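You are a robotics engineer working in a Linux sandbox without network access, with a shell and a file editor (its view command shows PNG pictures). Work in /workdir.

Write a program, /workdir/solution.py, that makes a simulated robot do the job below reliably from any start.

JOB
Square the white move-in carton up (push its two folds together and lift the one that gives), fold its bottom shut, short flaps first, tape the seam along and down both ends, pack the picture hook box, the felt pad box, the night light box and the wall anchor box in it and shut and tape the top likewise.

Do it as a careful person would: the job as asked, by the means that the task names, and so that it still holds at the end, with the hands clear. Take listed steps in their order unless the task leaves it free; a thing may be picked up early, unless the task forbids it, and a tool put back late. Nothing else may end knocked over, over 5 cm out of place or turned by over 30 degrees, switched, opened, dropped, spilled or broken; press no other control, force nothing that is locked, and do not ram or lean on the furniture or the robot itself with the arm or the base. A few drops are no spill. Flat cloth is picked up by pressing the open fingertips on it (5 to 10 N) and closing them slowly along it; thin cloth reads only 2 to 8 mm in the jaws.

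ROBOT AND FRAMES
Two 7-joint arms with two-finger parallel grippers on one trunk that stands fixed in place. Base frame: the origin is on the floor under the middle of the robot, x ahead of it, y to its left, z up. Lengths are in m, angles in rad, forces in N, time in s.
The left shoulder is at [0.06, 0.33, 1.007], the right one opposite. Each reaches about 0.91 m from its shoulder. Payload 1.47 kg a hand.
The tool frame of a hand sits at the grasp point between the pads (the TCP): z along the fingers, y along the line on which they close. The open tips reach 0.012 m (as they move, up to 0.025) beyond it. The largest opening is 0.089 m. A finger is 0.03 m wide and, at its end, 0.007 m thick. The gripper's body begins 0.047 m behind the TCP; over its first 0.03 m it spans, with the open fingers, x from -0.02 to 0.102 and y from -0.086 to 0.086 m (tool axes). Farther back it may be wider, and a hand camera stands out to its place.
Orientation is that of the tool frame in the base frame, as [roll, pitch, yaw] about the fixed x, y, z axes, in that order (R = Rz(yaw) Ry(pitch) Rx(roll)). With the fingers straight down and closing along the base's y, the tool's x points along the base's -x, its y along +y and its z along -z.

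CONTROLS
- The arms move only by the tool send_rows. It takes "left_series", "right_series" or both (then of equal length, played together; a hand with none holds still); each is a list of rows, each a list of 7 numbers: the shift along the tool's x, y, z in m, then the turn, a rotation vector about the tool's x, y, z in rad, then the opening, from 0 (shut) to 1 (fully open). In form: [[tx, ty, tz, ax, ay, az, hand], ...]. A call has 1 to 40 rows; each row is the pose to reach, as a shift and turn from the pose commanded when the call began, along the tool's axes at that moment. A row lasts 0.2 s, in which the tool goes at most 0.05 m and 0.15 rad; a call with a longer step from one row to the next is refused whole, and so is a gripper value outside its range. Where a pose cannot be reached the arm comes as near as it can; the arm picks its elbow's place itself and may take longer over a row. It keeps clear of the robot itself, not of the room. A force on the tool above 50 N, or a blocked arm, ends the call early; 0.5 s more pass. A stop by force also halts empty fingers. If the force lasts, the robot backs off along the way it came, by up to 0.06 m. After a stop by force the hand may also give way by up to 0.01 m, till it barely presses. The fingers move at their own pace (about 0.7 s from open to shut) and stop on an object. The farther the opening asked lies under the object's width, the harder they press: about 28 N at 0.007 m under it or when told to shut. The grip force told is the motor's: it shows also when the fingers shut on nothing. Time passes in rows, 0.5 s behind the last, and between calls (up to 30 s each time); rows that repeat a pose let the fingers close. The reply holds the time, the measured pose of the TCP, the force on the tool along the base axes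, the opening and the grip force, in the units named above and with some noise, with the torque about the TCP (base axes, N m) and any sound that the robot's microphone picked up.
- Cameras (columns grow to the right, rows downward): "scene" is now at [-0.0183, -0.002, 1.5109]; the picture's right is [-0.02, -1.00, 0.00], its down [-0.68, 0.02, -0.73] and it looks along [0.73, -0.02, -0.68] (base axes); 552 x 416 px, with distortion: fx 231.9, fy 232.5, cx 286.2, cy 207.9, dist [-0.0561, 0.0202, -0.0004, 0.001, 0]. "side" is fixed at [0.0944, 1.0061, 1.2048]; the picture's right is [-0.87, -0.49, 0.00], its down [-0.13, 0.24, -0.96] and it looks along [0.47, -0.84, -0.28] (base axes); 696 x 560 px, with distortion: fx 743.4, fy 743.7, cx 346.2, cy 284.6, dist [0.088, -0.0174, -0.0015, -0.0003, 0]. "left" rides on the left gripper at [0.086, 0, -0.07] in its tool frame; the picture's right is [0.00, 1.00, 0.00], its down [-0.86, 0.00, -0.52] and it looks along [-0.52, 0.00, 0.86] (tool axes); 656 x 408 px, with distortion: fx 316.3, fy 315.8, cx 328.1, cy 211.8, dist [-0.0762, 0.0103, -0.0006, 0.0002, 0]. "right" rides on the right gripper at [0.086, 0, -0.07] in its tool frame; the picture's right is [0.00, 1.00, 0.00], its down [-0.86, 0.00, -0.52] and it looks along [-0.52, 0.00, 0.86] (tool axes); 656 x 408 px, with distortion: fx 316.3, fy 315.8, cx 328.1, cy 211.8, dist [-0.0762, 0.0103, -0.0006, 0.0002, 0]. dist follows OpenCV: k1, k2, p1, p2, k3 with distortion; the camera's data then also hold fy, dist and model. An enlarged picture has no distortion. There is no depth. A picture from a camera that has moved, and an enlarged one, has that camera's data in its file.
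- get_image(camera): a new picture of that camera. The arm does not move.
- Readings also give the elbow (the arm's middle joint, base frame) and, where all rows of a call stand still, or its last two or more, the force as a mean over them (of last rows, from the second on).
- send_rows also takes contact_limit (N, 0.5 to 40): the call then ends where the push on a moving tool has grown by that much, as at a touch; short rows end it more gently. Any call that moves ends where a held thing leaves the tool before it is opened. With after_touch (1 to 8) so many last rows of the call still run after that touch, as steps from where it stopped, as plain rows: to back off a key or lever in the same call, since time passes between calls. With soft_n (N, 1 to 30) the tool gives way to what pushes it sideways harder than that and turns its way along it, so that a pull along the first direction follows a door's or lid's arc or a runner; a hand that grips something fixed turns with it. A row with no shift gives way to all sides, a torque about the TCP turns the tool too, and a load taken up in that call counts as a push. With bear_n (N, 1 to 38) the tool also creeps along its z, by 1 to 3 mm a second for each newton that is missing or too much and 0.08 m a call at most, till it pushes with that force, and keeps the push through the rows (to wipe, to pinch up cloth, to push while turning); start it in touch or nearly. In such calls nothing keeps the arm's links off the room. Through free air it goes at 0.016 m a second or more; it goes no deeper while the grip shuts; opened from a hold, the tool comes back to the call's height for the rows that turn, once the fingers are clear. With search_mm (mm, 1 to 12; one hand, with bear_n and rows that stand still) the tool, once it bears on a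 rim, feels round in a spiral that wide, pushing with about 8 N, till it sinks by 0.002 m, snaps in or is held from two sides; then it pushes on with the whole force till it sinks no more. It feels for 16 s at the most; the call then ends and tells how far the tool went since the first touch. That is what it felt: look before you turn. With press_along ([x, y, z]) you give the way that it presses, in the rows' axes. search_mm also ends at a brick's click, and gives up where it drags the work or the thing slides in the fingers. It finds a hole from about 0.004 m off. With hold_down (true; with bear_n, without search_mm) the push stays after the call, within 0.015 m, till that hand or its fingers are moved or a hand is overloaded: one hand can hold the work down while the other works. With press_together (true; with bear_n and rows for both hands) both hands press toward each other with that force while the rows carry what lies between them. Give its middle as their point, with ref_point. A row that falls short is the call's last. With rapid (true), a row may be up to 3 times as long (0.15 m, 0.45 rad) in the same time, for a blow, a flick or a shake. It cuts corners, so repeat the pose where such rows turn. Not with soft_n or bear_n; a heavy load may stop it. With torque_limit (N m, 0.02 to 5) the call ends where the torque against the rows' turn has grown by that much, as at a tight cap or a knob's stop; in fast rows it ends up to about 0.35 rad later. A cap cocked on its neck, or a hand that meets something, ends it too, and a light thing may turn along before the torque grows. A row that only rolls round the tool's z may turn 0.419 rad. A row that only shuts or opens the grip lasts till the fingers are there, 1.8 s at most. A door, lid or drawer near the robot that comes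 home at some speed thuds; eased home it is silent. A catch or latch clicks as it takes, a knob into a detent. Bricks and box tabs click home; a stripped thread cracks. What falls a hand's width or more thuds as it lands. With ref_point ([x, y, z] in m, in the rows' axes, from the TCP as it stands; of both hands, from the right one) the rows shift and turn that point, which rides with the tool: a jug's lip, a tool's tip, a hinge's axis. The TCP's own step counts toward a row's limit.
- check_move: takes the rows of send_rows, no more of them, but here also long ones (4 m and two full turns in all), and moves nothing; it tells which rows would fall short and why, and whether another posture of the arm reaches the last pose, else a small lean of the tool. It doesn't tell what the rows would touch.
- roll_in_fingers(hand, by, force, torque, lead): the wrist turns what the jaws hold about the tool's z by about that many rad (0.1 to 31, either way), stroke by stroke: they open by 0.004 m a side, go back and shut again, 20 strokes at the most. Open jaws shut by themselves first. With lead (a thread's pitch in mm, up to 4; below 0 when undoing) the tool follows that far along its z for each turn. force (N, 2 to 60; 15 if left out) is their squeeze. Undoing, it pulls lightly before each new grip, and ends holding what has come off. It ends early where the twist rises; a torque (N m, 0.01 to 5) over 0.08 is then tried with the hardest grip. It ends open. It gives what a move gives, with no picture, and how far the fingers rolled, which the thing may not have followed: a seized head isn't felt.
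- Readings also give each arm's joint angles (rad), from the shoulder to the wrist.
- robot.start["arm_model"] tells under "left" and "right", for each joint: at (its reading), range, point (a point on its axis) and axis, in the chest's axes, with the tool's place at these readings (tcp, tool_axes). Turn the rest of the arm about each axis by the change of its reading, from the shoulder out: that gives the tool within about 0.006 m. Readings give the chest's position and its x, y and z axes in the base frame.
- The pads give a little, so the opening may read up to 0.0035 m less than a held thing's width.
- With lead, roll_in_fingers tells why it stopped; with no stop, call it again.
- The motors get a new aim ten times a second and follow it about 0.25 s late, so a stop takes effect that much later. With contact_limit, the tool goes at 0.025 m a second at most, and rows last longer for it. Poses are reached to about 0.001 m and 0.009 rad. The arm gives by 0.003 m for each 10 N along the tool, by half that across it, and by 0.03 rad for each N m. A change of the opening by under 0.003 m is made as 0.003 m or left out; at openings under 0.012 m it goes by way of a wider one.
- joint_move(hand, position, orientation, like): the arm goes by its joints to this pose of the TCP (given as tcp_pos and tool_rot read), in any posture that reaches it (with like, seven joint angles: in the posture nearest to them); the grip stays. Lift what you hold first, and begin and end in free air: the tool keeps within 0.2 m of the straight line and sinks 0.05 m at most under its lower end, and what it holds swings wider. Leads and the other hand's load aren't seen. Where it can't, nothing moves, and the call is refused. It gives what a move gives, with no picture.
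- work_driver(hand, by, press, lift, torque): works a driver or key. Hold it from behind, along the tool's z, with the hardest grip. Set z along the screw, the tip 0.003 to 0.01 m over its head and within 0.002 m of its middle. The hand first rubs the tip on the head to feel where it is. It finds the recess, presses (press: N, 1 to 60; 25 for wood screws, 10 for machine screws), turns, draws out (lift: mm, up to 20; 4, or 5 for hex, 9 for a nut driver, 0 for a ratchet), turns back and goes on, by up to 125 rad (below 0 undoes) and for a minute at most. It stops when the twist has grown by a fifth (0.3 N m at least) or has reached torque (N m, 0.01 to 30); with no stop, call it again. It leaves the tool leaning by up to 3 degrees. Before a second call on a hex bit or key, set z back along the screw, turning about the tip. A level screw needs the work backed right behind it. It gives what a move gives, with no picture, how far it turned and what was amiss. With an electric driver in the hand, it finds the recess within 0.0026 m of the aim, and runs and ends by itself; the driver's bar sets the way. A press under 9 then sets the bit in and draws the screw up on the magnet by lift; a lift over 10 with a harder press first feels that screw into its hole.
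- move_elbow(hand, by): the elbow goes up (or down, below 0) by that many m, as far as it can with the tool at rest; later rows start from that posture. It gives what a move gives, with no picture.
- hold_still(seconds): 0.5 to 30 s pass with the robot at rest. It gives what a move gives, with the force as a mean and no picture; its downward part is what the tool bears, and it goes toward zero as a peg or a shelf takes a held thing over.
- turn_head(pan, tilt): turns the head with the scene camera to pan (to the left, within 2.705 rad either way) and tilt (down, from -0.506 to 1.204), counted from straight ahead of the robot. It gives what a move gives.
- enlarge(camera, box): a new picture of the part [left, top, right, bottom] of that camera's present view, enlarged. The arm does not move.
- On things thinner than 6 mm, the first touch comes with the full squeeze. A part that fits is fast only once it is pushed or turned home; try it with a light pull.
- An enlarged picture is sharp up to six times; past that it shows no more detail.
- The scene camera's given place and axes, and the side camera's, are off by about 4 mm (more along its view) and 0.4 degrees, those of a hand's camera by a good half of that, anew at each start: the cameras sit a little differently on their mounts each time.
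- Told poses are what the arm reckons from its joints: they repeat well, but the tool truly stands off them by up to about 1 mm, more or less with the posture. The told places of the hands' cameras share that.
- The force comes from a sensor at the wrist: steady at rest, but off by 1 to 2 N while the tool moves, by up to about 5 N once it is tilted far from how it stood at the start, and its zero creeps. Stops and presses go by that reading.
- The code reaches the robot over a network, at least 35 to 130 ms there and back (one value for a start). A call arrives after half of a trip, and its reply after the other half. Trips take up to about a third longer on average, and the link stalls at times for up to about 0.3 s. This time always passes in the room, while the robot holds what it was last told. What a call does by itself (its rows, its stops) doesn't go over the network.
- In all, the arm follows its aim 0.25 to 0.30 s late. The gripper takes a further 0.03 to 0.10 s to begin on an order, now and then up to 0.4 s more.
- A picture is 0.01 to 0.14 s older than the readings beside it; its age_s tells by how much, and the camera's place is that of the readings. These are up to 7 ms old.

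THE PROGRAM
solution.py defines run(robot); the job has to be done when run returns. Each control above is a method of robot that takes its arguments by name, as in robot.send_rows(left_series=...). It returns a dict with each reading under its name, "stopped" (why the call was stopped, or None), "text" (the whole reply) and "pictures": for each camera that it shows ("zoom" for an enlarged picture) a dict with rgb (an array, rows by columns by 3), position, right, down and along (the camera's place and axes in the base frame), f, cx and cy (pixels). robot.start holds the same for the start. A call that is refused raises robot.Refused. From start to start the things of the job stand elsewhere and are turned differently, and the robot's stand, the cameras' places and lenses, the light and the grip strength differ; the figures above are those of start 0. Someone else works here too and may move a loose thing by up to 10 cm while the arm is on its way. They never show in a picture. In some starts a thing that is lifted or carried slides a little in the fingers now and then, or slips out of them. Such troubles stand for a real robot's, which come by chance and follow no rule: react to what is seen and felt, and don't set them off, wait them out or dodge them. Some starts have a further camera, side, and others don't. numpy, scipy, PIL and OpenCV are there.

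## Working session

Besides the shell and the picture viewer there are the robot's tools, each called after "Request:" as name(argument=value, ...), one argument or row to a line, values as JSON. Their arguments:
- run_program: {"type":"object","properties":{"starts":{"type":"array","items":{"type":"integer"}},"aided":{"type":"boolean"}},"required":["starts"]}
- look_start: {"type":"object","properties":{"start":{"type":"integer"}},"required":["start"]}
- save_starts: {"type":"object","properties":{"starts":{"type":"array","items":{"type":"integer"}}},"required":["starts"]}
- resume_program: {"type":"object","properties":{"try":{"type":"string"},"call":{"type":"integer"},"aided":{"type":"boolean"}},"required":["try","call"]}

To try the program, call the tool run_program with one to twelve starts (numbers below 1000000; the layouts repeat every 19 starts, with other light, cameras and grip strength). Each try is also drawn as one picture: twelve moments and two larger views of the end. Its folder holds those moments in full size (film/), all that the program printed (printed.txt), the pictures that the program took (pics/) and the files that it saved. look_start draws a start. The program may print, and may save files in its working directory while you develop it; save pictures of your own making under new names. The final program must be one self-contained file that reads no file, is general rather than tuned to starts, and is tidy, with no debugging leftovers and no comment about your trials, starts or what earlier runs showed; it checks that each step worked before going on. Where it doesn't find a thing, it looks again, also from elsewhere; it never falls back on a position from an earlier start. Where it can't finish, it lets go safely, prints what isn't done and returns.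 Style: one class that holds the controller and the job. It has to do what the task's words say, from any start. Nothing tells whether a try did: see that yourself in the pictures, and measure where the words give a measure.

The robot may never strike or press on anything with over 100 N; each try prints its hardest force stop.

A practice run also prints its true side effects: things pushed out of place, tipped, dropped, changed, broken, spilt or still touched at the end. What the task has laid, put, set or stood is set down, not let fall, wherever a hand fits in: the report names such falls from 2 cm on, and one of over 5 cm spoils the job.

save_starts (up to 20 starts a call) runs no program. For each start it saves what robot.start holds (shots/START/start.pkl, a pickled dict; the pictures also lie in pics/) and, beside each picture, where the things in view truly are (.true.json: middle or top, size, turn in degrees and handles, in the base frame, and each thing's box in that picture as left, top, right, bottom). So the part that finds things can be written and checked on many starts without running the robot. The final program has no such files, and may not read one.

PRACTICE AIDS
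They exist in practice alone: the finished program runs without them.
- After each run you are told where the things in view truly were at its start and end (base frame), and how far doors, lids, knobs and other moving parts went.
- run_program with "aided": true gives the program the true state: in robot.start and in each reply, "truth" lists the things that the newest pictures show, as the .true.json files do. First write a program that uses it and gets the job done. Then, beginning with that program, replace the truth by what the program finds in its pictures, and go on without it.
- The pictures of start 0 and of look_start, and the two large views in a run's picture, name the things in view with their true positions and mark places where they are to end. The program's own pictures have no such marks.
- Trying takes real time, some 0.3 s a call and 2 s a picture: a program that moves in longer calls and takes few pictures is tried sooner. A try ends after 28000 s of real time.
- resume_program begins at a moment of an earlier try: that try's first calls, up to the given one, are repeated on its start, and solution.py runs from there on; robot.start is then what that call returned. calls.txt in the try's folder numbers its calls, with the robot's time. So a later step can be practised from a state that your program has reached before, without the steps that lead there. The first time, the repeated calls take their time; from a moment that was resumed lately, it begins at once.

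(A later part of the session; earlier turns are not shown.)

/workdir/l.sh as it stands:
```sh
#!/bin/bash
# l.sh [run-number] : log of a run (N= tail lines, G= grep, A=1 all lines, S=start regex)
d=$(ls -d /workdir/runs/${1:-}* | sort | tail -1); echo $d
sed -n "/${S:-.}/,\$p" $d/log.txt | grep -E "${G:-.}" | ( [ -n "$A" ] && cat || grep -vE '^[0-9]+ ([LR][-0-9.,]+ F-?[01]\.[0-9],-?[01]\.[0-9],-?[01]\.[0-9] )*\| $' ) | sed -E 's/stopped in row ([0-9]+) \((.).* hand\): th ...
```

```bash
cd /workdir; sed -n 1,330p src/d_job.py
```

```text
    # Squaring the carton up

    def survey(self):
        self.park(*HANDS, height=1.0)
        self.call("turn_head", pan=-0.12, tilt=0.87)
        self.carton = self.calibrate(self.find_flat())
        self.gun = self.find_gun()
        self.map_table(self.carton)

    def calibrate(self, flat):
        """Correct the scene camera's place by the hand camera's nearer view of the flat carton."""
        for _ in range(3):
            self.travel({"right": Pose(point(flat, z=0.98) - 0.05 * AHEAD, leaning(-AHEAD, 20, AHEAD), OPEN)}, 1.0)
            near, seen = fit_edges(self.picture("get_image", camera="right"), FLAT_EDGES, flat, 0.035, 4)
            self.park("right", height=1.0)
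            before, flat = flat, self.fit_flat(flat)
            if seen > 0.6 and apart(flat, before) < 0.004:
                self.sight_error = self.sight_error + point(near) - point(flat)
                return near
        raise Trouble("the cameras do not agree on the flat carton")

    @staticmethod
    def squaring_hands(flat):
        """The hand that stops the one fold and the hand that lifts the other."""
        return HANDS if sin(flat.yaw) < 0 else HANDS[::-1]

    @staticmethod
    def stopping(flat, angle, squeeze):
        """Shut fingers against the fold that stays down; they lean away as the wall comes up."""
        way = heading(flat.yaw)
        lean, rise = np.interp(angle, [45, 75, 100], [15, 42, 50]), np.interp(angle, [45, 80, 100], [0, 0.032, 0.045])
        edge = point(flat, -FLAT[0] / 2, z=TABLE + 0.0035 + rise) - 0.02 * AHEAD
        edge += way * (squeeze + rise * math.tan(math.radians(90 - max(angle, 45))))
        return tips_at(edge - 0.007 * (way * cos(lean) + UP * sin(lean)), leaning(-way, lean, AHEAD))

    @staticmethod
    def lifting(flat, angle, squeeze):
        """Open fingers astride the fold that gives, on its arc."""
        way, gap, lean = heading(flat.yaw), 0.05, 20
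        fold = point(flat, (LENGTH - WIDTH) / 2 + WIDTH * cos(angle), z=TABLE + CARD + WIDTH * sin(angle))
        drop = np.interp(angle, [25, 70, 85, 100], [-0.0008, 0.0135, 0.0135, 0.017])
        slope = min(sin(lean) / cos(lean), cos(angle) / sin(angle))
        edge = fold - 0.02 * AHEAD - UP * drop + way * (CARD * sin(angle) - max(drop, 0.0) * slope)
        edge -= squeeze * (way * cos(min(angle, 45)) + UP * sin(min(angle, 45)) * (angle > 10))
        return tips_at(edge - (way * cos(lean) - UP * sin(lean)) * gap / 2, leaning(way, lean, AHEAD), gap)

    @staticmethod
    def dragging(flat, height):
        axes = leaning(-AHEAD, 8, heading(wrap(flat.yaw + 90, 180)))
        return tips_at(point(flat, z=FLAT_TOP + height), axes, OPEN)

    def flat_spot(self, flat):
        """Where the flat carton leaves room for a hand at each fold."""
        stop, lifter = self.squaring_hands(flat)
        body = patch(-FLAT[0] / 2, FLAT[0] / 2, -FLAT[1] / 2, FLAT[1] / 2)
        near = 0.02 * np.sign(sin(flat.yaw))
        zones = np.vstack([body, patch(-FLAT[0] / 2 - 0.04, -FLAT[0] / 2, -FLAT[1] / 2, FLAT[1] / 2),
                           patch(FLAT[0] / 2, FLAT[0] / 2 + 0.065, near - 0.02, near + 0.02)])

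        def poses(place):
            return [(stop, self.stopping(place, 2, -0.015)), (lifter, self.lifting(place, 2, -0.015)),
                    (lifter, self.lifting(place, 110, 0.0)), (lifter, self.lifting(place, 133, 0.0)),
                    *self.clamp(self.lying(place), LENGTH, TABLE + 0.1, 60 if stop == "left" else -30).items()]

        square = 90 * np.sign(sin(flat.yaw))
        wish = flat._replace(yaw=square + wrap(flat.yaw - square))
        foot = patch(-FLAT[0] / 2 - 0.02, 0.1, -0.05, 0.05)
        return self.best_spot(wish, square + np.arange(-20, 21, 4), zones, foot, poses, body)

    def make_room(self):
        """Press on the flat carton and slide it clear of its neighbours."""
        for _ in range(4):
            spot = self.flat_spot(self.carton)
            self.travel({"right": self.dragging(self.carton, 0.1)}, 0.95)
            flat = self.fit_flat(self.carton)
            if apart(flat, self.carton) > 0.02:
                self.park("right", height=0.95)
                self.carton = self.find_flat()
                continue
            self.go("right", self.dragging(flat, 0.015))
            self.tare("right")
            if not self.touch("right", -0.03 * UP):
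                raise Trouble("the flat carton is not under the hand")
            self.press("right", -UP, 7.0, 0.015, give=0.0004)
            height = self.aim["right"].at[2] - self.dragging(flat, 0.0).at[2]
            flat = flat._replace(yaw=spot.yaw + wrap(flat.yaw - spot.yaw))
            self.go("right", *(self.dragging(between(flat, spot, share), height) for share in (0.25, 0.5, 0.75, 1.0)),
                    speed=EASY, turn=0.05)
            self.go("right", self.dragging(spot, 0.02), speed=EASY)
            self.go("right", shifted(self.lifting(spot, 2, -0.015), 0.15 * UP))
            self.carton = self.fit_flat(spot)
            if apart(self.carton, spot) < 0.012 and abs(wrap(self.carton.yaw - spot.yaw)) < 4:
                return
        raise Trouble("the flat carton does not slide clear")

    def square_up(self):
        """Square the carton, and again from where it has sunk to if it does not stay up."""
        angle = 2
        for _ in range(3):
            self.lift_fold(self.carton, angle)
            angle, self.carton = self.find_shape(self.carton, {angle: tube(angle) for angle in (4, 15, 30, 45, 60, 74, 86)})
            if angle > 70:
                self.bottom_near = self.squaring_hands(self.carton)[0] == "left"
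                self.carton = self.lying(self.carton, angle)
                return
        raise Trouble("the carton does not stay square")

    def lift_fold(self, flat, start):
        """Push the folds together, lift the one that gives and bend the creases past square."""
        stop, lifter = self.squaring_hands(flat)
        way = heading(flat.yaw)
        stances = {stop: self.stopping(flat, 2, -0.014), lifter: self.lifting(flat, 2, -0.014)}
        self.travel({hand: shifted(pose, 0.17 * UP) for hand, pose in stances.items()}, 0.96)
        if start == 2 and apart(self.fit_flat(flat), flat) > 0.008:
            raise Moved("the flat carton has been moved")
        self.move({hand: [shifted(pose, 0.008 * UP)] for hand, pose in stances.items()})
        self.tare(*HANDS)
        errors = {}
        for hand, pose in stances.items():
            self.touch(hand, -0.022 * UP)
            error = self.pose(hand).at[2] - touching(TABLE * UP, UP, pose.axes, pose.gap).at[2]
            errors[hand] = UP * error * (abs(error) < 0.003)
            self.nudge(hand, 0.003 * UP)

        def play(angles, squeezes, speed):
            self.move({stop: [shifted(self.stopping(flat, *step), errors[stop]) for step in zip(angles, squeezes)],
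                       lifter: [shifted(self.lifting(flat, *step), errors[lifter]) for step in zip(angles, squeezes)]},
                      speed)

        play([start] * 3, [-0.014, 0.0, 0.007], SLOW)
        for first, last in ((2, 10), (10, 20), (20, 35), (35, 55), (55, 75), (75, 103)):
            if last > start:
                angles = np.linspace(max(first, start), last, 6)[1:]
                play(angles, np.interp(angles, [20, 60], [0.007, 0.0]), EASY)
            if np.linalg.norm(self.force(lifter)) > 30:
                raise Trouble("the fold does not give")
        self.move({stop: [within_reach(stop, shifted(self.aim[stop], (UP - way) * 0.04 * step)) for step in range(1, 6)],
                   lifter: [self.lifting(flat, angle, 0.0) for angle in (106, 111, 118, 125, 131)]}, EASY)
        self.wait(5)
        self.go(lifter, *(self.lifting(flat, angle, 0.0) for angle in range(125, 84, -8)),
                shifted(self.lifting(flat, 80, -0.01), 0.04 * UP), speed=EASY)
        self.nudge(lifter, 0.06 * UP + 0.12 * way, FAST)

    # Turning it over

    @staticmethod
    def lying(flat, angle=80):
        """The middle of the squared carton, with its yaw from left to right."""
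        return Place(*point(flat, (cos(angle) - 1) * WIDTH / 2)[:2], wrap(flat.yaw + 90, 180) - 90)

    @staticmethod
    def clamp(place, span, z, pitch, squeeze=0.0):
        """The hands on two opposite walls: the left is a pivot, the right's two fingers do the turning."""
        way = heading(place.yaw)
        wrist = UP * cos(pitch) - heading(place.yaw + 90) * sin(pitch)
        pivot, turner = leaning(-way, 28, -way), frame(-way * sin(26) - wrist * cos(26), way)
        middle, half = point(place, z=z), (span + 2 * CARD) / 2 - squeeze
        return {"left": tips_at(middle - way * half + 0.012 * pivot[:, 0], pivot),
                "right": tips_at(middle + way * half + 0.012 * turner[:, 0], turner, 0.06)}

    def roll(self, start, end, span, heights, pitches):
        """Clamp the carton between the hands, lift it, give it a quarter turn and set it down."""
        def play(steps, speed):
            poses = [self.clamp(place, span, z, pitch, squeeze) for place, z, pitch, squeeze in steps]
            self.move({hand: [pose[hand] for pose in poses] for hand in HANDS}, speed)

        def clamped():
            return min(abs(self.force(hand) @ heading(start.yaw)) for hand in HANDS) > 4.0

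        (low, high, rest), (first, last) = heights, pitches
        self.travel(self.clamp(start, span, low + 0.17, np.clip(first, 0, 45), -0.035), low + 0.19)
        play([(start, low + 0.1, first, -0.03), (start, low, first, -0.025)], FAST)
        self.tare(*HANDS)
        play([(start, low, first, 0.008)], 0.006)
        if not clamped():
            raise Trouble("the carton is not between the hands")
        play([(start, high, first, 0.008)] + [(between(start, end, share), high, first + (last - first) * share, 0.008)
                                              for share in np.linspace(0, 1, 10)[1:]], 0.02)
        if not clamped():
            raise Trouble("the carton has left the hands")
        play([(end, rest + 0.01, last, 0.008)], EASY)
        play([(end, rest, last, 0.008), (end, rest, last, -0.004), (end, rest, last, -0.025)], SLOW)
        above = self.clamp(end, span, rest + 0.17, np.clip(last, 0, 45), -0.04)
        self.move({hand: [shifted(self.aim[hand], 0.03 * UP), within_reach(hand, above[hand])] for hand in HANDS})
        self.carton = end

    def work_spot(self, middle):
        """Where both hands can shut and tape the carton whose walls have their middle at this height."""
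        def poses(place):
            top = middle + HEIGHT / 2
            return [*((hand, self.folding_short(hand, place, middle, angle)) for hand in HANDS for angle in (0, 110)),
                    ("left", self.holding_strip(place, top)), *(("left", self.folding_long("left", place, middle, *step)) for step in ((85,), (0, 0.03, 0.075))),
                    ("left", self.holding_seam(place, top)), ("right", self.taping(place, 0.15, top + 0.03, 0)),
                    ("right", self.taping(place, -0.135, top, NEAR_LEAN)),
                    *self.clamp(place._replace(yaw=place.yaw - 90), WIDTH, middle, -30).items()]

        foot = patch(-LENGTH / 2, LENGTH / 2, -WIDTH / 2, WIDTH / 2)
        hands = patch(-0.03, 0.03, -WIDTH / 2 - 0.055, WIDTH / 2 + 0.055), patch(0.0, LENGTH / 2 + 0.05, -0.035, 0.035)
        zones = np.vstack([foot, *hands]) if middle < ON_END else foot
        return self.best_spot(Place(0.56, -0.16, -22), range(-34, -9, 4), zones, foot * 0.85, poses)

    @staticmethod
    def pinching(hand, place, middle, depth, gap, angle=0.0):
        """A hand astride the rim of the long flap on its side, which is bent outward by this angle."""
        way, outward = heading(place.yaw), heading(place.yaw + 90) * SIDES[hand]
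        flap, skew = UP * cos(angle) + outward * sin(angle), 0.45 if hand == "left" else 0.0
        hinge = point(place, z=middle + HEIGHT / 2) + outward * WIDTH / 2
        return tips_at(hinge + flap * (FLAP - depth), frame(way * skew - flap, way), gap)

    def stand_up(self):
        """Roll the squared carton onto its top flaps."""
        lying = self.carton
        spot = self.work_spot(ON_FLAPS)
        first = 60 if self.bottom_near else -30

        def poses(place):
            return [*self.clamp(place, LENGTH, ON_FLAPS + 0.035, 30 - first).items(),
                    ("right", self.pinching("right", place, ON_FLAPS, 0.0, 0.0))]

        zones = np.array([heading(angle) * 0.135 for angle in range(0, 360, 15)])
        foot = patch(-LENGTH / 2, LENGTH / 2, -WIDTH / 2, WIDTH / 2)
        end = self.best_spot(spot._replace(yaw=-80), range(-100, -69, 5), zones, foot, poses)
        self.roll(lying, end, LENGTH, (TABLE + (WIDTH + CARD) / 2, 0.902, ON_FLAPS), (first, 30 - first))
        self.park("left")
        self.find_open_tube()

    def swing_round(self):
        """Take the carton by a flap and slide it round until its seam points at the robot."""
        def pinching(place, depth, gap):
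            return self.pinching("right", place, ON_FLAPS, depth, gap)

        spot = self.work_spot(ON_FLAPS)
        for _ in range(3):
            self.travel({"right": pinching(self.carton, -0.03, 0.04)}, 1.05)
            start = self.find_open_tube()
            self.go("right", pinching(start, -0.02, 0.04), pinching(start, 0.025, 0.04), speed=EASY)
            if self.grip("right", 0.0) > 0.002:
                self.go("right", *(pinching(between(start, spot, share), 0.025, 0.0)
                                   for share in np.linspace(0, 1, 9)[1:]), speed=0.008, turn=0.05)
                self.carton = spot
            self.grip("right", 0.03)
            self.nudge("right", 0.06 * UP)
            self.travel({"right": self.folding_short("right", spot, ON_FLAPS, 0, 0.11, 0.02)}, 1.045)
            self.find_open_tube()
            if apart(self.carton, spot) < 0.02 and abs(self.carton.yaw - spot.yaw) < 5:
                return
        raise Trouble("the carton does not slide round")

    def turn_upright(self):
        """Two quarter turns, by way of standing on an end."""
        spot = self.work_spot(UPRIGHT)
        start = self.find_carton(ON_FLAPS)
        start, end = (place._replace(yaw=place.yaw - 90) for place in (start, spot))
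        self.roll(start, end, WIDTH, (ON_FLAPS, 0.92, ON_END), (60, -30))
        self.roll(end, end, WIDTH, (ON_END, 0.878, UPRIGHT), (60, -30))
        self.carton = spot
        self.find_carton(UPRIGHT, [(0, 0, 0, 0)])

    # Folding the flaps

    @staticmethod
    def on_flap(hinge, outward, angle, radius, off, axes, side=1):
        """Shut fingers on the outer face (side -1: the inner) of a flap that is folded in by this angle."""
        normal = (outward * cos(angle) + UP * sin(angle)) * side
        return touching(hinge + radius * (UP * cos(angle) - outward * sin(angle)) + normal * (CARD / 2 + off),
                        normal, axes)

    def folding_short(self, hand, place, middle, angle, radius=0.05, off=0.0):
        """The right hand takes the far short flap, the left hand the near one."""
        sign, leans = (1, [-0.25, 0.03, 0.03]) if hand == "right" else (-1, [0.35, 0.35, 0.1])
        lean = np.interp(angle, [20, 80, 150], leans)
        outward = heading(place.yaw) * sign
        axes = frame(-UP - outward * lean + heading(place.yaw + 90) * sign * 0.13, outward)
        hinge = point(place, sign * LENGTH / 2, 0.0, middle + SHORT_HINGE)
        return self.on_flap(hinge, outward, angle, radius, off, axes)

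    def folding_long(self, hand, place, middle, angle, radius=0.05, off=0.0, along=0.0):
        sign, back = (1, 0.45) if hand == "left" else (-1, 0.0)
        outward = heading(place.yaw + 90) * sign
        hinge = point(place, along, sign * WIDTH / 2, middle + HEIGHT / 2)
        lean = max(26.5, 12 - angle)
        axes = frame(-UP * cos(lean) - outward * sin(lean) + 0.9 * back * heading(place.yaw), outward)
        return self.on_flap(hinge, outward, angle, radius, off, axes)

    @staticmethod
    def holding_short(place, z):
        """Wide open jaws with a fingertip on each short flap."""
        outward = heading(place.yaw - 90)
        return touching(point(place, 0.0, -0.025, z), UP, leaning(outward, 12, outward), OPEN)

    @staticmethod
    def holding_seam(place, z):
        """Open jaws with a fingertip on each long flap, near the end where the tape comes last."""
        way = heading(place.yaw)
        return touching(point(place, -0.05, 0.0, z), UP, leaning(-way, 28, way), 0.06)

    @staticmethod
    def holding_strip(place, z):
        """Shut fingers on the left long flap, out of the gun's way."""
        return touching(point(place, -0.02, 0.058, z), UP, leaning(heading(place.yaw + 90), 35, heading(place.yaw)))

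    def bend_pair(self, pose, middle, most, backstop):
        """Bend two facing flaps in turn, and so long that they stay; the idle hand keeps the carton from sliding."""
        def poses(hand, *steps):
            return [pose(hand, self.carton, middle, *step) for step in steps]

        for hand, idle in (HANDS[::-1], HANDS):
            self.move({hand: poses(hand, (0, 0.055, 0.014)), idle: poses(idle, (0, backstop, 0.014))}, 0.02)
            self.tare(hand)
            self.move({hand: poses(hand, (0, 0.055)), idle: poses(idle, (0, backstop))}, SLOW)
            self.go(hand, *poses(hand, *((angle, 0.052) for angle in np.linspace(0, most, 12)[1:])), speed=0.008)
            self.wait(6)
            if np.linalg.norm(self.force(hand)) < 1.0:
                raise Trouble("a flap has slipped from under the finger")
            self.go(hand, *poses(hand, *((angle,) for angle in np.linspace(most, 45, 5)), (25, 0.06, 0.01)), speed=EASY)
            self.move({hand: poses(hand, (0, 0.055, 0.014)), idle: poses(idle, (0, backstop, 0.014))}, 0.02)
        self.move({hand: [within_reach(hand, poses(hand, (0, 0.11, 0.014))[0])] for hand in HANDS})

    def fold_short_flaps(self, middle):
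        self.travel({hand: self.folding_short(hand, self.carton, middle, 0, 0.11, 0.014) for hand in HANDS}, middle + 0.18)
        self.bend_pair(self.folding_short, middle, 110, -0.008)

    def crease_short_flaps(self, most, seconds):
        """Press both short flaps so far into the empty carton that they spring back no higher than its rim."""
        def play(steps, speed):
            self.move({hand: [self.folding_short(hand, self.carton, ON_FLAPS, *step) for step in steps]
                       for hand in HANDS}, speed)

        self.find_carton(ON_FLAPS, [(0, None, 0, None)])
```

```bash
cd /workdir; sed -n 331,640p src/d_job.py
```

```text
        play([(20, 0.1), (50, 0.052)], 0.02)
        play([(angle, 0.052) for angle in np.linspace(60, most, 10)], 0.008)
        self.wait(seconds)
        play([(angle,) for angle in np.linspace(most, 70, 6)] + [(20, 0.1)], EASY)

    def stop_right_wall(self, place):
        self.go("right", self.folding_long("right", place, ON_FLAPS, 0, -0.008, 0.03))
        self.go("right", self.folding_long("right", place, ON_FLAPS, 0, -0.008), speed=0.008)

    def pin_short_flaps(self, place):
        """Press both short flaps down on the boxes, which also keeps the carton in its place."""
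        self.travel({"right": self.holding_short(place, UPRIGHT + 0.15)}, UPRIGHT + 0.18)
        self.tare("right")
        self.go("right", self.holding_short(place, UPRIGHT + 0.09))
        self.go("right", self.holding_short(place, UPRIGHT + 0.025), speed=0.008)
        self.press("right", -UP, 12.0, 0.025)

    def fold_long_flaps(self, middle):
        """Fold the long flaps over the short ones and end with the left hand on both."""
        top, packed = middle + HEIGHT / 2 + CARD / 2, middle == UPRIGHT

        def ready(hand, height=0.0):
            return shifted(self.folding_long(hand, self.carton, middle, 0, 0.03, 0.075), height * UP)

        def fold(hand, along):
            def poses(*angles):
                return [self.folding_long(hand, place, middle, angle, np.interp(angle, [0, 45], [0.062, 0.048]), 0.0, along)
                        for angle in angles]

            self.go(hand, ready(hand))
            self.tare(hand)
            self.go(hand, *poses(0), speed=EASY)
            for angles in ((10, 20), (30, 40), (55, 70, 85, 95)):
                self.go(hand, *poses(*angles), speed=0.008)
                if np.linalg.norm(self.force(hand)) > 22:
                    raise Trouble("a long flap catches on the short ones")

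        self.travel({hand: ready(hand, 0.11) for hand in HANDS}, middle + 0.18)
        place = self.find_spread_carton(None) if packed else self.find_carton(middle, [(0, None, 0, None)])
        if packed:
            self.pin_short_flaps(place)
        else:
            self.stop_right_wall(place)
        fold("left", 0.0)
        if packed:
            self.go("right", self.holding_short(place, top + 0.1), speed=0.025)
            self.go("right", ready("right", 0.1))
        self.press("left", -UP, 18.0, 0.02)
        fold("right", 0.05)
        self.go("left", self.folding_long("left", place, middle, 50, 0.06, 0.04), speed=EASY)
        self.travel({"left": self.holding_seam(place, top + 0.075)}, top + 0.1)
        self.tare("left")
        self.go("left", self.holding_seam(place, top + 0.003), speed=0.008)
        self.press("left", -UP, 12.0, 0.02)
        self.go("right", self.folding_long("right", place, middle, 60, 0.05, 0.05, 0.05), ready("right", 0.1))
        self.press("left", -UP, 16.0, 0.02)

    # Packing

    def spread_long_flaps(self):
        """Bend the long flaps outward so that a hand fits in; each holds the carton down for the other."""
        def pinch(depth, gap, angle=0.0):
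            return self.pinching("left", place, UPRIGHT, depth, gap, angle)

        def push(angle, radius=0.052, off=0.0):
            outward = heading(place.yaw - 90)
            hinge = point(place, 0.0, -WIDTH / 2, UPRIGHT + HEIGHT / 2)
            return self.on_flap(hinge, outward, -angle, radius, off, leaning(outward, 5 + angle / 8, outward), side=-1)

        place = self.carton
        self.travel({"left": within_reach("left", pinch(-0.03, 0.04)), "right": shifted(push(0, 0.12), heading(place.yaw - 90) * 0.1)}, 0.98)
        place = self.find_carton(UPRIGHT, [(0, 0, 0, 0)])
        self.go("left", pinch(-0.02, 0.04), pinch(0.035, 0.04), speed=EASY)
        if self.grip("left", 0.0) < 0.002:
            raise Trouble("the left long flap is not in the jaws")
        self.go("right", push(0, 0.11, 0.012), push(0, 0.055, 0.012), speed=0.02)
        self.tare("right")
        self.go("right", *(push(angle) for angle in np.linspace(0, 112, 13)), speed=0.008)
        self.go("left", *(pinch(0.035, 0.0, angle) for angle in range(10, 61, 10)), speed=EASY, turn=0.07)
        self.wait(5)
        if np.linalg.norm(self.force("right")) < 1.5:
            raise Trouble("a flap has slipped from under the finger")
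        self.go("left", *(pinch(0.035, 0.0, angle) for angle in (45, 30, 18)), speed=EASY, turn=0.07)
        self.go("right", *(push(angle) for angle in range(100, 39, -15)), push(30, 0.06, 0.01), push(20, 0.11), speed=EASY)
        self.grip("left", 0.03)
        self.go("left", pinch(-0.03, 0.03, 18), speed=0.02)
        self.park(*HANDS, height=0.98)
        self.find_spread_carton()
        if self.flaps[2] > -45:
            raise Trouble("the long flaps do not stay apart")

    @staticmethod
    def box_hold(box, turn=0, pitch=BOX_PITCH):
        """The hand on a box, seen from the middle of its underside; turned by 90, it takes the ends."""
        span = box.length if turn % 180 else box.width
        return touching(UP * max(0.003, box.height - 0.026), UP, leaning(-heading(turn), pitch, heading(turn)), span)

    def packing(self, place, box, height, lean=None):
        """The left hand with a box so high above its place in the carton, as it rests on its near edge."""
        index = BOXES.index(box)
        along, least = STACKS[index % 2]
        lean = max(least, lean or 0)
        axes = frame(UP * cos(lean) - heading(place.yaw) * sin(lean), heading(place.yaw - 90))
        edge = point(place, along, -0.02, FLOOR + sum(under.height for under in BOXES[index % 2:index:2]) + height)
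        return joined(Pose(edge + axes[:, 1] * box.width / 2, axes), self.box_hold(box))._replace(gap=None)

    def choose_hold(self, box, place):
        """The hand, turn and pitch to take a box with: those for packing if they are in reach."""
        def spare(choice):
            return spare_reach(choice[0], joined(lying_pose(place, BOARD), self.box_hold(box, *choice[1:])))

        for hands, turns, pitch in ((["left"], (0, 180), BOX_PITCH), (HANDS, (0, 180), 35),
                                    (HANDS, (0, 90, 180, 270), 35), (HANDS, (0, 90, 180, 270), 50)):
            best = max(((hand, turn, pitch) for hand in hands for turn in turns), key=spare)
            if spare(best) > 0.008:
                return best
        raise Trouble(f"the {box.name} lies out of reach")

    def take_box(self, box):
        """Find a box, look again from above, grip it and lift it; returns the hand and its hold."""
        for _ in range(4):
            place = self.find_box(box)
            hand, turn, pitch = self.choose_hold(box, place)
            hold = self.box_hold(box, turn, pitch)
            wide = hold._replace(gap=min(OPEN, hold.gap + 0.024))

            def above(height):
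                pose = joined(lying_pose(place, BOARD), wide)
                return within_reach(hand, shifted(pose, height * unit(UP - pose.axes[:, 2])))

            self.travel({hand: above(0.12)}, 0.98)
            place, seen = self.fit_box(self.picture("get_image", camera=hand), box, place, 0.014)
            if seen > 0.6:
                self.go(hand, above(0.04))
                self.tare(hand)
                if not self.touch(hand, above(0.0).at - self.aim[hand].at, 4.0):
                    if abs(self.grip(hand, hold.gap - 0.005) - hold.gap) < 0.004:
                        self.held[hand] = box.name
                        self.go(hand, *(above(height)._replace(gap=None) for height in (0.04, 0.12)), speed=0.02)
                        return hand, turn, pitch
                self.grip(hand, wide.gap)
                self.go(hand, above(0.12))
            self.park(hand, height=0.98)
        raise Trouble(f"the {box.name} is not to be had")

    def set_down(self, hand, pose, width):
        """Lower what the hand holds until it rests, at about this pose, and open the jaws a little."""
        self.tare(hand)
        blocked = self.send(self.rows({hand: [shifted(pose, 0.012 * UP)]}, 0.005, 0.05), contact_limit=5.0)
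        if blocked or not self.touch(hand, -0.035 * UP):
            raise Trouble(f"the {self.held[hand]} does not come to rest where it should")
        self.held[hand] = None
        self.grip(hand, min(OPEN, width + 0.009))

    def bring_nearer(self, box, hand, turn, pitch):
        """Put the box that a hand holds on a free spot from where the left hand can pack it."""
        hold = self.box_hold(box, turn, pitch)

        def poses(place):
            return [(hand, joined(lying_pose(place, TABLE), hold)),
                    ("left", joined(lying_pose(place, TABLE), self.box_hold(box)))]

        zones = patch(-0.07, 0.07, -0.07, 0.07)
        spot = self.best_spot(Place(0.55, 0.15, -20), range(-80, 41, 20), zones, zones, poses)
        goal = poses(spot)[0][1]._replace(gap=None)
        self.travel({hand: shifted(goal, 0.06 * UP)}, 0.98)
        self.set_down(hand, goal, hold.gap)
        self.nudge(hand, 0.08 * UP)
        self.park(hand, height=0.98)

    def pack(self, box):
        for _ in range(3):
            place = self.find_spread_carton()
            self.map_table()
            hand, turn, pitch = self.take_box(box)
            if pitch == BOX_PITCH:
                break
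            self.bring_nearer(box, hand, turn, pitch)
        else:
            raise Trouble(f"the {box.name} stays out of reach")
        self.travel({"left": self.packing(place, box, 0.2, 15)}, 0.99)
        self.go("left", self.packing(place, box, 0.175, 12))
        self.set_down("left", self.packing(place, box, 0.0), box.width)
        self.nudge("left", 0.04 * UP)
        self.go("left", self.packing(place, box, 0.2, 15), speed=0.025)
        self.park("left", height=0.99)

    # Taping

    def gripping_gun(self, gun, height, gap, tilt=0.0):
        turn = Rotation.from_euler("x", tilt, degrees=True).as_matrix()
        tilted = Pose(GUN_RIM - turn @ GUN_RIM + height * UP, turn)
        return joined(joined(lying_pose(gun), tilted), self.gun_hold)._replace(gap=gap)

    def taping(self, place, along, z, lean):
        """The hand that has the gun's roller here, with the handle leaning toward the near end."""
        axes = frame(heading(place.yaw - 90), heading(place.yaw) * sin(lean) - UP * cos(lean))
        return joined(Pose(point(place, along, 0.0, z) - axes @ ROLLER, axes), self.gun_hold)

    def take_gun(self):
        self.gun_hold = GUN_HOLD
        for _ in range(3):
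            self.travel({"right": self.gripping_gun(self.gun, 0.13, 0.06)}, 1.03)
            gun, seen = fit_edges(self.picture("get_image", camera="right"), GUN_EDGES, self.gun, 0.02, 6)
            if seen > 0.5:
                self.go("right", self.gripping_gun(gun, 0.04, 0.06))
                self.tare("right")
                self.go("right", self.gripping_gun(gun, 0.0, 0.06), speed=EASY)
                if abs(self.grip("right", 0.0) - 0.023) < 0.005:
                    self.gun, self.gun_home, self.held["right"] = gun, self.gun_home or gun, "tape gun"
                    self.first_roll = self.find_roll()
                    return
                self.grip("right", 0.06)
                self.nudge("right", 0.1 * UP)
            self.park("right")
            self.gun = self.find_gun()
        raise Trouble("the tape gun is not to be had")

    def gun_way(self, place, top):
        """From lying at a place to hanging by the carton. Lifted level, the gun would sag in the jaws."""
        nearer = Place(min(place.x, 0.67), max(place.y, -0.55), -35.0)
        poses = [self.gripping_gun(between(place, nearer, share), height, 0.0, tilt) for share, height, tilt in (
            (0.0, 0.0, 0), (0.1, 0.001, 0), (0.7, 0.001, 0), (0.8, 0.001, 15), (0.9, 0.001, 30), (1.0, 0.001, 45), (1.0, 0.1, 65))]
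        return poses + [self.taping(self.carton._replace(x=nearer.x - 0.09, y=nearer.y + 0.08), 0.0, top + 0.06, 0)]

    def put_gun_back(self, top):
        *low, raised, hanging = self.gun_way(self.gun_home, top)
        self.go("right", hanging, raised, shifted(low[-1], 0.02 * UP), speed=0.03, turn=0.09)
        self.held["right"] = None
        self.go("right", *low[::-1], speed=EASY, turn=0.07)
        self.grip("right", 0.06)
        self.nudge("right", 0.12 * UP, FAST)
        self.gun = self.gun_home

    def lay_tape(self, middle):
        """Roll the tape up the far wall, along the seam and down the near wall, and cut it."""
        place, way = self.carton, heading(self.carton.yaw)
        top, end = middle + HEIGHT / 2 + CARD / 2, (LENGTH + CARD) / 2 + ROLLER_RADIUS

        def roll(*steps):
            self.go("right", *(self.taping(place, *step) for step in steps), speed=0.006, turn=0.05)

        def bear(direction, give):
            """Press the roller on; returns where it is aimed for that, along the seam and in height."""
            self.press("right", direction, 4.0, 0.035, give)
            for _ in range(3):      # A push across the handle pries the jaws, so the force may level off.
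                if self.force("right") @ direction < 5.5:
                    self.nudge("right", direction * 2.5 * give, SLOW)
            gun = joined(self.aim["right"], inverse(self.gun_hold))
            aimed = gun.at + gun.axes @ ROLLER
            return local(place, aimed)[0], aimed[2]

        def listen(stretch):
            if "rip" not in self.sounds:
                raise Trouble(f"no tape comes off on the {stretch}")
            self.sounds = self.sounds.replace("rip", "")

        self.go("right", *self.gun_way(self.gun, top), speed=0.03, turn=0.09)
        self.check_hold()
        self.go("right", self.taping(place, end + 0.014, top + 0.04, 0), speed=0.03)
        self.go("right", self.taping(place, end + 0.014, top - TAPE_END, 0), speed=0.02)
        self.press("left", -UP, 16.0, 0.02)
        self.check_hold()
        roll((end + 0.01, top - TAPE_END, 0))
        self.tare("right")
        self.sounds = ""
        far, _ = bear(-way, 0.0012)
        roll((far, top, 0))
        listen("far wall")
        clear = top + ROLLER_RADIUS + 0.003
        roll((far + 0.004, top + 0.007, 0), (far, clear, 0), (far - 0.012, clear, 0))
        for along in (0.08, 0.03):
            _, height = bear(-UP, 0.0005)
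            roll((along, height, 0))
        listen("seam")
        self.go("left", shifted(self.aim["left"], 0.03 * UP)._replace(gap=0.07), speed=EASY)
        self.go("left", self.holding_strip(place, top + 0.03))
        self.tare("left")
        self.go("left", self.holding_strip(place, top), speed=0.008)
        self.press("left", -UP, 16.0, 0.02)
        self.check_hold()
        roll((0.025, height, 0), (-0.02, height, 15), (-0.075, height - 0.002, NEAR_LEAN))
        _, height = bear(-UP, 0.001)
        near = -end - 0.006
        roll((near + 0.02, height, NEAR_LEAN))
        listen("seam")
        roll((near + 0.008, top + 0.009, NEAR_LEAN), (near, top + 0.004, NEAR_LEAN), (near, top - 0.006, NEAR_LEAN))
        near, _ = bear(way, 0.0008)
        roll((near, top - TAPE_END, NEAR_LEAN))
        listen("near wall")
        self.sounds = ""
        for lean in (50, 46, 43, 40, 37):
            if "snap" not in self.sounds:
                roll((near, top - TAPE_END + 0.008, lean))
        roll((near - 0.025, top - TAPE_END, 50))
        if "snap" not in self.sounds:
            raise Trouble("the tape is not cut")
        self.move({"right": [self.taping(place, near - 0.025, top + 0.04, 40)],
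                   "left": [within_reach("left", self.holding_strip(place, top + 0.1))]}, 0.02)
        self.park("left")
```

```bash
cd /workdir; N=200 W=200 ./l.sh 064 | head -75; cat t.py; nproc; free -g
```

```text
/workdir/runs/064_start5
=== 0_spread_long_flaps call 190 t=397 carton (0.6260,-0.1250,-21.3) L0.1,0.9,0.5,0.9,0.1,1.4,1.6 R1.3,0.8,-1.7,2.0,1.2,1.5,1.3
191 L0.643,-0.052,0.971 F0.9,0.6,0.5 R0.568,-0.275,0.987 F0.0,-0.7,1.8 | C=0.604,-0.203,0.792/158/90 kbf=90 ktf=1 fbf=90 ftf=1 lbf=94 lw=88 rbf=90 pad=0.724,0.117,0.763/-127/0 ligh=0.874,0.149,0.768/-
  fit 1 (0.6260,-0.1250,-21.3) -> (0.6270,-0.1240,-21.0) seen 0.70 0.2s
194 L0.644,-0.051,0.906 F1.0,0.2,0.7 w0.0036 | C=0.607,-0.203,0.792/158/90 ktf=0
195 R0.609,-0.170,0.922 F0.3,-1.0,1.5 | C=0.607,-0.203,0.792/159/90
196 L0.642,-0.054,0.907 F1.9,4.2,0.4 w0.0036 R0.580,-0.248,0.866 F-0.3,-2.0,-5.3 | C=0.605,-0.207,0.792/159/90 ktf=-2 ftf=-96
197 R0.580,-0.247,0.854 F1.0,-1.1,-8.4 | C=0.605,-0.206,0.792/159/90 ktf=-1 ftf=-110
198 L0.663,-0.001,0.876 F2.7,-0.4,-0.6 w0.0036 | C=0.606,-0.204,0.792/159/90 ktf=-59
200 L0.651,-0.033,0.904 F1.0,1.3,-0.5 w0.0036 R0.581,-0.248,0.853 F-0.4,-0.5,-6.2 | ktf=-19
201 R0.590,-0.218,0.975 F-0.2,0.2,0.4 | ftf=-65
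202 L0.651,-0.033,0.904 F1.0,-0.5,0.6 | C=0.606,-0.205,0.792/159/90 ktf=-25
  fit 2 (0.6270,-0.1240,-21.0) -> (0.6270,-0.1285,-18.8) seen 0.54 0.2s
  fit 3 (0.6270,-0.1240,-21.0) -> (0.6240,-0.1395,-20.8) seen 0.51 0.2s
  fit 4 (0.6270,-0.1240,-21.0) -> (0.6275,-0.1300,-19.8) seen 0.66 0.2s
  fit 5 (0.6270,-0.1240,-21.0) -> (0.6290,-0.1235,-20.6) seen 0.63 0.2s
  fit 6 (0.6270,-0.1240,-21.0) -> (0.6290,-0.1235,-20.8) seen 0.64 0.2s
  fit 7 (0.6270,-0.1240,-21.0) -> (0.6255,-0.1285,-19.2) seen 0.70 0.2s
=== 1_pack call 205 t=441 carton (0.6255,-0.1285,-19.2) L-0.9,-0.7,0.2,2.3,0.2,1.5,-0.7 R1.7,0.6,-2.7,2.2,0.3,1.5,-1.0
  fit 8 (0.6255,-0.1285,-19.2) -> (0.6270,-0.1285,-18.7) seen 0.55 0.2s
  fit 9 (0.6255,-0.1285,-19.2) -> (0.6255,-0.1315,-21.3) seen 0.60 0.2s
  fit 10 (0.6255,-0.1285,-19.2) -> (0.6275,-0.1300,-20.2) seen 0.69 0.2s
  fit 11 (0.6255,-0.1285,-19.2) -> (0.6290,-0.1235,-20.7) seen 0.60 0.2s
  fit 12 (0.6255,-0.1285,-19.2) -> (0.6290,-0.1235,-20.9) seen 0.62 0.2s
  fit 13 (0.6255,-0.1285,-19.2) -> (0.6255,-0.1280,-18.9) seen 0.68 0.2s
  fit 14 (0.7780,0.2200,54.0) -> (0.7888,0.2148,52.3) seen 0.98 0.1s
  fit 15 (0.7780,0.2200,54.0) -> (0.7850,0.2142,53.2) seen 0.81 0.2s
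210 L0.772,0.191,0.902 F0.4,1.8,0.3 | boar=0.799,0.133,0.744/-127/0
  fit 16 (0.7888,0.2148,52.3) -> (0.7952,0.2082,52.6) seen 1.00 0.2s
  fit 17 (0.7888,0.2148,52.3) -> (0.7949,0.2078,53.6) seen 1.00 0.2s
212 L0.786,0.195,0.823 F0.0,2.0,0.5 | 
214 L0.791,0.201,0.784 F-0.6,-0.2,-1.0 w0.0516 | hook=0.797,0.208,0.766/-128/0
215 L0.773,0.186,0.901 F-0.3,-0.3,0.6 w0.0516 | hook=0.779,0.192,0.884/-128/0
216 L0.698,-0.042,0.991 F0.4,-1.5,1.4 w0.0516 | hook=0.704,-0.050,0.973/122/6
217 L0.661,-0.156,0.992 F1.1,-2.4,1.3 w0.0516 | hook=0.665,-0.169,0.976/69/26
218 L0.660,-0.156,0.966 F1.2,-2.1,1.6 w0.0516 | hook=0.664,-0.168,0.950/69/26
219 L0.661,-0.156,0.804 F0.3,0.3,-0.4 w0.0516 | hook=0.665,-0.169,0.787/69/26
220 L0.661,-0.157,0.786 F-0.1,0.2,-1.2 w0.0516 TOUCH | lbf=90 hook=0.665,-0.169,0.770/69/26
221 L0.661,-0.157,0.786 F-0.1,0.2,-1.1 | hook=0.667,-0.170,0.765/69/3
222 L0.661,-0.157,0.826 F0.6,-0.1,-1.3 | hook=0.668,-0.170,0.764/69/0
=== 2_pack call 225 t=489 carton (0.6275,-0.1300,-20.2) L-2.3,1.2,2.5,2.2,-0.6,1.9,0.3 R1.7,0.6,-2.7,2.2,0.3,1.5,-1.0
  fit 18 (0.6275,-0.1300,-20.2) -> (0.6260,-0.1280,-18.7) seen 0.57 0.2s
  fit 19 (0.6275,-0.1300,-20.2) -> (0.6230,-0.1390,-21.3) seen 0.52 0.2s
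  fit 20 (0.6275,-0.1300,-20.2) -> (0.6315,-0.1320,-20.9) seen 0.71 0.2s
  fit 21 (0.6275,-0.1300,-20.2) -> (0.6290,-0.1235,-20.7) seen 0.57 0.2s
  fit 22 (0.6275,-0.1300,-20.2) -> (0.6290,-0.1235,-20.9) seen 0.60 0.2s
  fit 23 (0.6275,-0.1300,-20.2) -> (0.6255,-0.1285,-19.2) seen 0.75 0.2s
  fit 24 (0.7100,0.1280,54.0) -> (0.7200,0.1220,53.4) seen 1.00 0.2s
  fit 25 (0.7100,0.1280,54.0) -> (0.7184,0.1224,54.3) seen 0.63 0.2s
230 L0.702,0.099,0.897 F-0.6,2.2,-2.1 | 
  fit 26 (0.7200,0.1220,53.4) -> (0.7261,0.1164,53.1) seen 1.00 0.2s
  fit 27 (0.7200,0.1220,53.4) -> (0.7256,0.1148,52.8) seen 1.00 0.2s
232 L0.717,0.105,0.818 F-0.6,2.2,-2.1 | 
234 L0.721,0.111,0.778 F-0.5,0.1,-0.1 w0.0477 | pad=0.725,0.116,0.763/-127/0
235 L0.708,0.094,0.896 F-0.2,-0.1,0.7 w0.0477 | pad=0.712,0.100,0.881/-127/0
236 L0.633,-0.056,0.990 F0.0,-1.4,1.2 w0.0477 | pad=0.636,-0.062,0.974/123/7
237 L0.595,-0.131,0.984 F0.3,-2.2,0.7 w0.0477 | pad=0.595,-0.141,0.969/71/15
238 L0.597,-0.131,0.958 F-0.1,-1.9,1.0 w0.0477 | pad=0.596,-0.140,0.944/71/12
239 L0.603,-0.133,0.791 F-0.6,-0.1,0.1 w0.0477 | pad=0.600,-0.142,0.771/71/0
240 L0.603,-0.134,0.782 F-0.5,0.2,-0.6 w0.0477 TOUCH | pad=0.600,-0.142,0.761/71/0
241 L0.603,-0.134,0.782 F-0.2,-0.2,-0.3 | pad=0.601,-0.143,0.760/71/6
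=== 3_pack call 244 t=535 carton (0.6255,-0.1285,-19.2) L-2.6,0.9,2.5,2.3,-0.5,1.7,0.1 R1.7,0.6,-2.7,2.2,0.3,1.5,-1.0
  fit 28 (0.6255,-0.1285,-19.2) -> (0.6270,-0.1285,-18.7) seen 0.54 0.2s
  fit 29 (0.6255,-0.1285,-19.2) -> (0.6240,-0.1395,-20.9) seen 0.51 0.2s
  fit 30 (0.6255,-0.1285,-19.2) -> (0.6305,-0.1315,-20.9) seen 0.71 0.2s
  fit 31 (0.6255,-0.1285,-19.2) -> (0.6290,-0.1235,-20.7) seen 0.60 0.2s
  fit 32 (0.6255,-0.1285,-19.2) -> (0.6290,-0.1235,-20.7) seen 0.60 0.2s
  fit 33 (0.6255,-0.1285,-19.2) -> (0.6265,-0.1280,-19.6) seen 0.72 0.2s
  fit 34 (0.6420,-0.1640,-96.0) -> (0.6528,-0.1640,-90.3) seen 0.51 0.2s
  fit 35 (0.6420,-0.1640,-96.0) -> (0.6376,-0.1586,-93.1) seen 0.43 0.2s
  fit 36 (0.6528,-0.1640,-90.3) -> (0.6647,-0.1732,-102.7) seen 0.65 0.2s
  fit 37 (0.6528,-0.1640,-90.3) -> (0.6664,-0.1805,-102.7) seen 0.78 0.2s
251 R0.663,-0.204,0.833 F-1.7,-1.7,-9.8 | C=0.623,-0.221,0.792/167/89 ftf=-69 ltf=-2 pad=0.607,-0.156,0.761/77/6 hook=0.681,-0.177,0.765/76/1
252 R0.664,-0.202,0.832 F2.3,0.9,8.9 TOUCH | C=0.623,-0.221,0.792/167/90 ftf=-70 pad=0.607,-0.156,0.760/77/6 hook=0.681,-0.177,0.764/76/0
253 R0.664,-0.202,0.833 F1.7,0.7,8.8 | 
import pickle,json,numpy as np,cv2,glob
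from PIL import Image
exec(open('src/a_head.py').read())
def truth(n):
    T={}
    for f in glob.glob('shots/%d/pics/*.true.json'%n):
        d=json.load(open(f)); d=d if isinstance(d,list) else d.get('things',d)
        for t in d: T[t['name']]=t
    return T
if __name__=='__main__':
  rows=[]; C={k:[] for k in list(BOXES)+['table','board']}
  for n in range(19):
    s=pickle.load(open('shots/%d/start.pkl'%n,'rb')); T=truth(n)
    for cam in ('left','scene'):
        p=s['pictures'][cam]; tiles=[]
        for k,(l,w,h) in BOXES.items():
            b=T[k]; pl=Place(*b['centre'][:2],b['yaw'])
            g=placed(pl,lattice(np.linspace(-.05,.05,100),np.linspace(-.036,.036,72),BOARD+h)); px=project(p,g)
            ok=(px>0).all() and (px<p['rgb'].shape[1::-1]).all()
            im=sample(p['rgb'],px,cv2.BORDER_CONSTANT); tiles.append(im)
            if ok: C[k].append(np.median(np.log(im[20:80,18:42].reshape(-1,3)+8.),0))
        if cam=='left' and np.mean(tiles)>60: rows.append(np.hstack(tiles))
        if cam=='scene':
            v=plan_view(p,TABLE); m=colours(v)['blue']; C['table'].append(np.median(np.log(v[m]+8.),0))
            pl=Place(*np.mean([T[k]['centre'][:2] for k in BOXES],0),b['yaw']); C['board'].append(np.median(np.log(sample(p['rgb'],project(p,placed(pl,lattice(np.linspace(-.11,.11,20),[-.095,.095],BOARD)))).reshape(-1,3)+8.),0))
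  np.set_printoptions(precision=2,suppress=True)
  for k,v in C.items():
    if len(v): v=np.array(v); d=np.c_[v[:,0]-v[:,1],v[:,1]-v[:,2],v.max(1)]; print(k,len(v),'r-g,g-b,max',*np.percentile(d,[10,50,90],axis=0))
  rows=rows[:8]; Image.fromarray(np.vstack([np.hstack(rows[:4]),np.hstack(rows[4:8])]) if len(rows)==8 else np.hstack(rows)).save('v/a.png')
2
               total        used        free      shared  buff/cache   available
Mem:               3           0           3           0           0           3
Swap:              0           0           0
```

```bash
cd /workdir; ls shots | head -50; ls runs/064*/ runs/064*/pics | head -150
```

```text
0
1
10
11
12
13
14
15
16
17
18
2
3
4
5
6
7
8
9
runs/064_start5/:
calls.txt
film
film.png
fit_001.png
fit_002.png
fit_003.png
fit_004.png
fit_005.png
fit_006.png
fit_007.png
fit_008.png
fit_009.png
fit_010.png
fit_011.png
fit_012.png
fit_013.png
fit_014.png
fit_015.png
fit_016.png
fit_017.png
fit_018.png
fit_019.png
fit_020.png
fit_021.png
fit_022.png
fit_023.png
fit_024.png
fit_025.png
fit_026.png
fit_027.png
fit_028.png
fit_029.png
fit_030.png
fit_031.png
fit_032.png
fit_033.png
fit_034.png
fit_035.png
fit_036.png
fit_037.png
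fit_038.png
fit_039.png
fit_040.png
fit_041.png
fit_042.png
fit_043.png
fit_044.png
fit_045.png
fit_046.png
fit_047.png
fit_048.png
fit_049.png
fit_050.png
fit_051.png
fit_052.png
fit_053.png
fit_054.png
fit_055.png
fit_056.png
fit_057.png
fit_058.png
fit_059.png
fit_060.png
fit_061.png
fit_062.png
fit_063.png
fit_064.png
fit_065.png
log.txt
pics
printed.txt
solution.py
spot_266.png
state_0_spread_long_flaps.pkl
state_1_pack.pkl
state_2_pack.pkl
state_3_pack.pkl
state_fail.pkl

runs/064_start5/pics:
231_zoom.json
231_zoom.png
233_zoom.json
233_zoom.png
247_zoom.json
247_zoom.png
248_zoom.json
248_zoom.png
249_scene.json
249_scene.png
250_scene.json
250_scene.png
251_zoom.json
251_zoom.png
253_left.json
253_left.png
269_zoom.json
269_zoom.png
270_scene.json
270_scene.png
271_scene.json
271_scene.png
272_zoom.json
272_zoom.png
274_left.json
274_left.png
289_zoom.json
289_zoom.png
290_scene.json
290_scene.png
291_scene.json
291_scene.png
292_zoom.json
292_zoom.png
294_right.json
294_right.png
300_scene.json
300_scene.png
301_zoom.json
301_zoom.png
303_scene.json
303_scene.png
304_zoom.json
304_zoom.png
306_left.json
306_left.png
318_zoom.json
318_zoom.png
319_scene.json
319_scene.png
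320_scene.json
320_scene.png
321_zoom.json
321_zoom.png
323_right.json
323_right.png
329_scene.json
329_scene.png
330_zoom.json
330_zoom.png
332_right.json
332_right.png
338_scene.json
338_scene.png
339_zoom.json
339_zoom.png
341_right.json
341_right.png
347_scene.json
```

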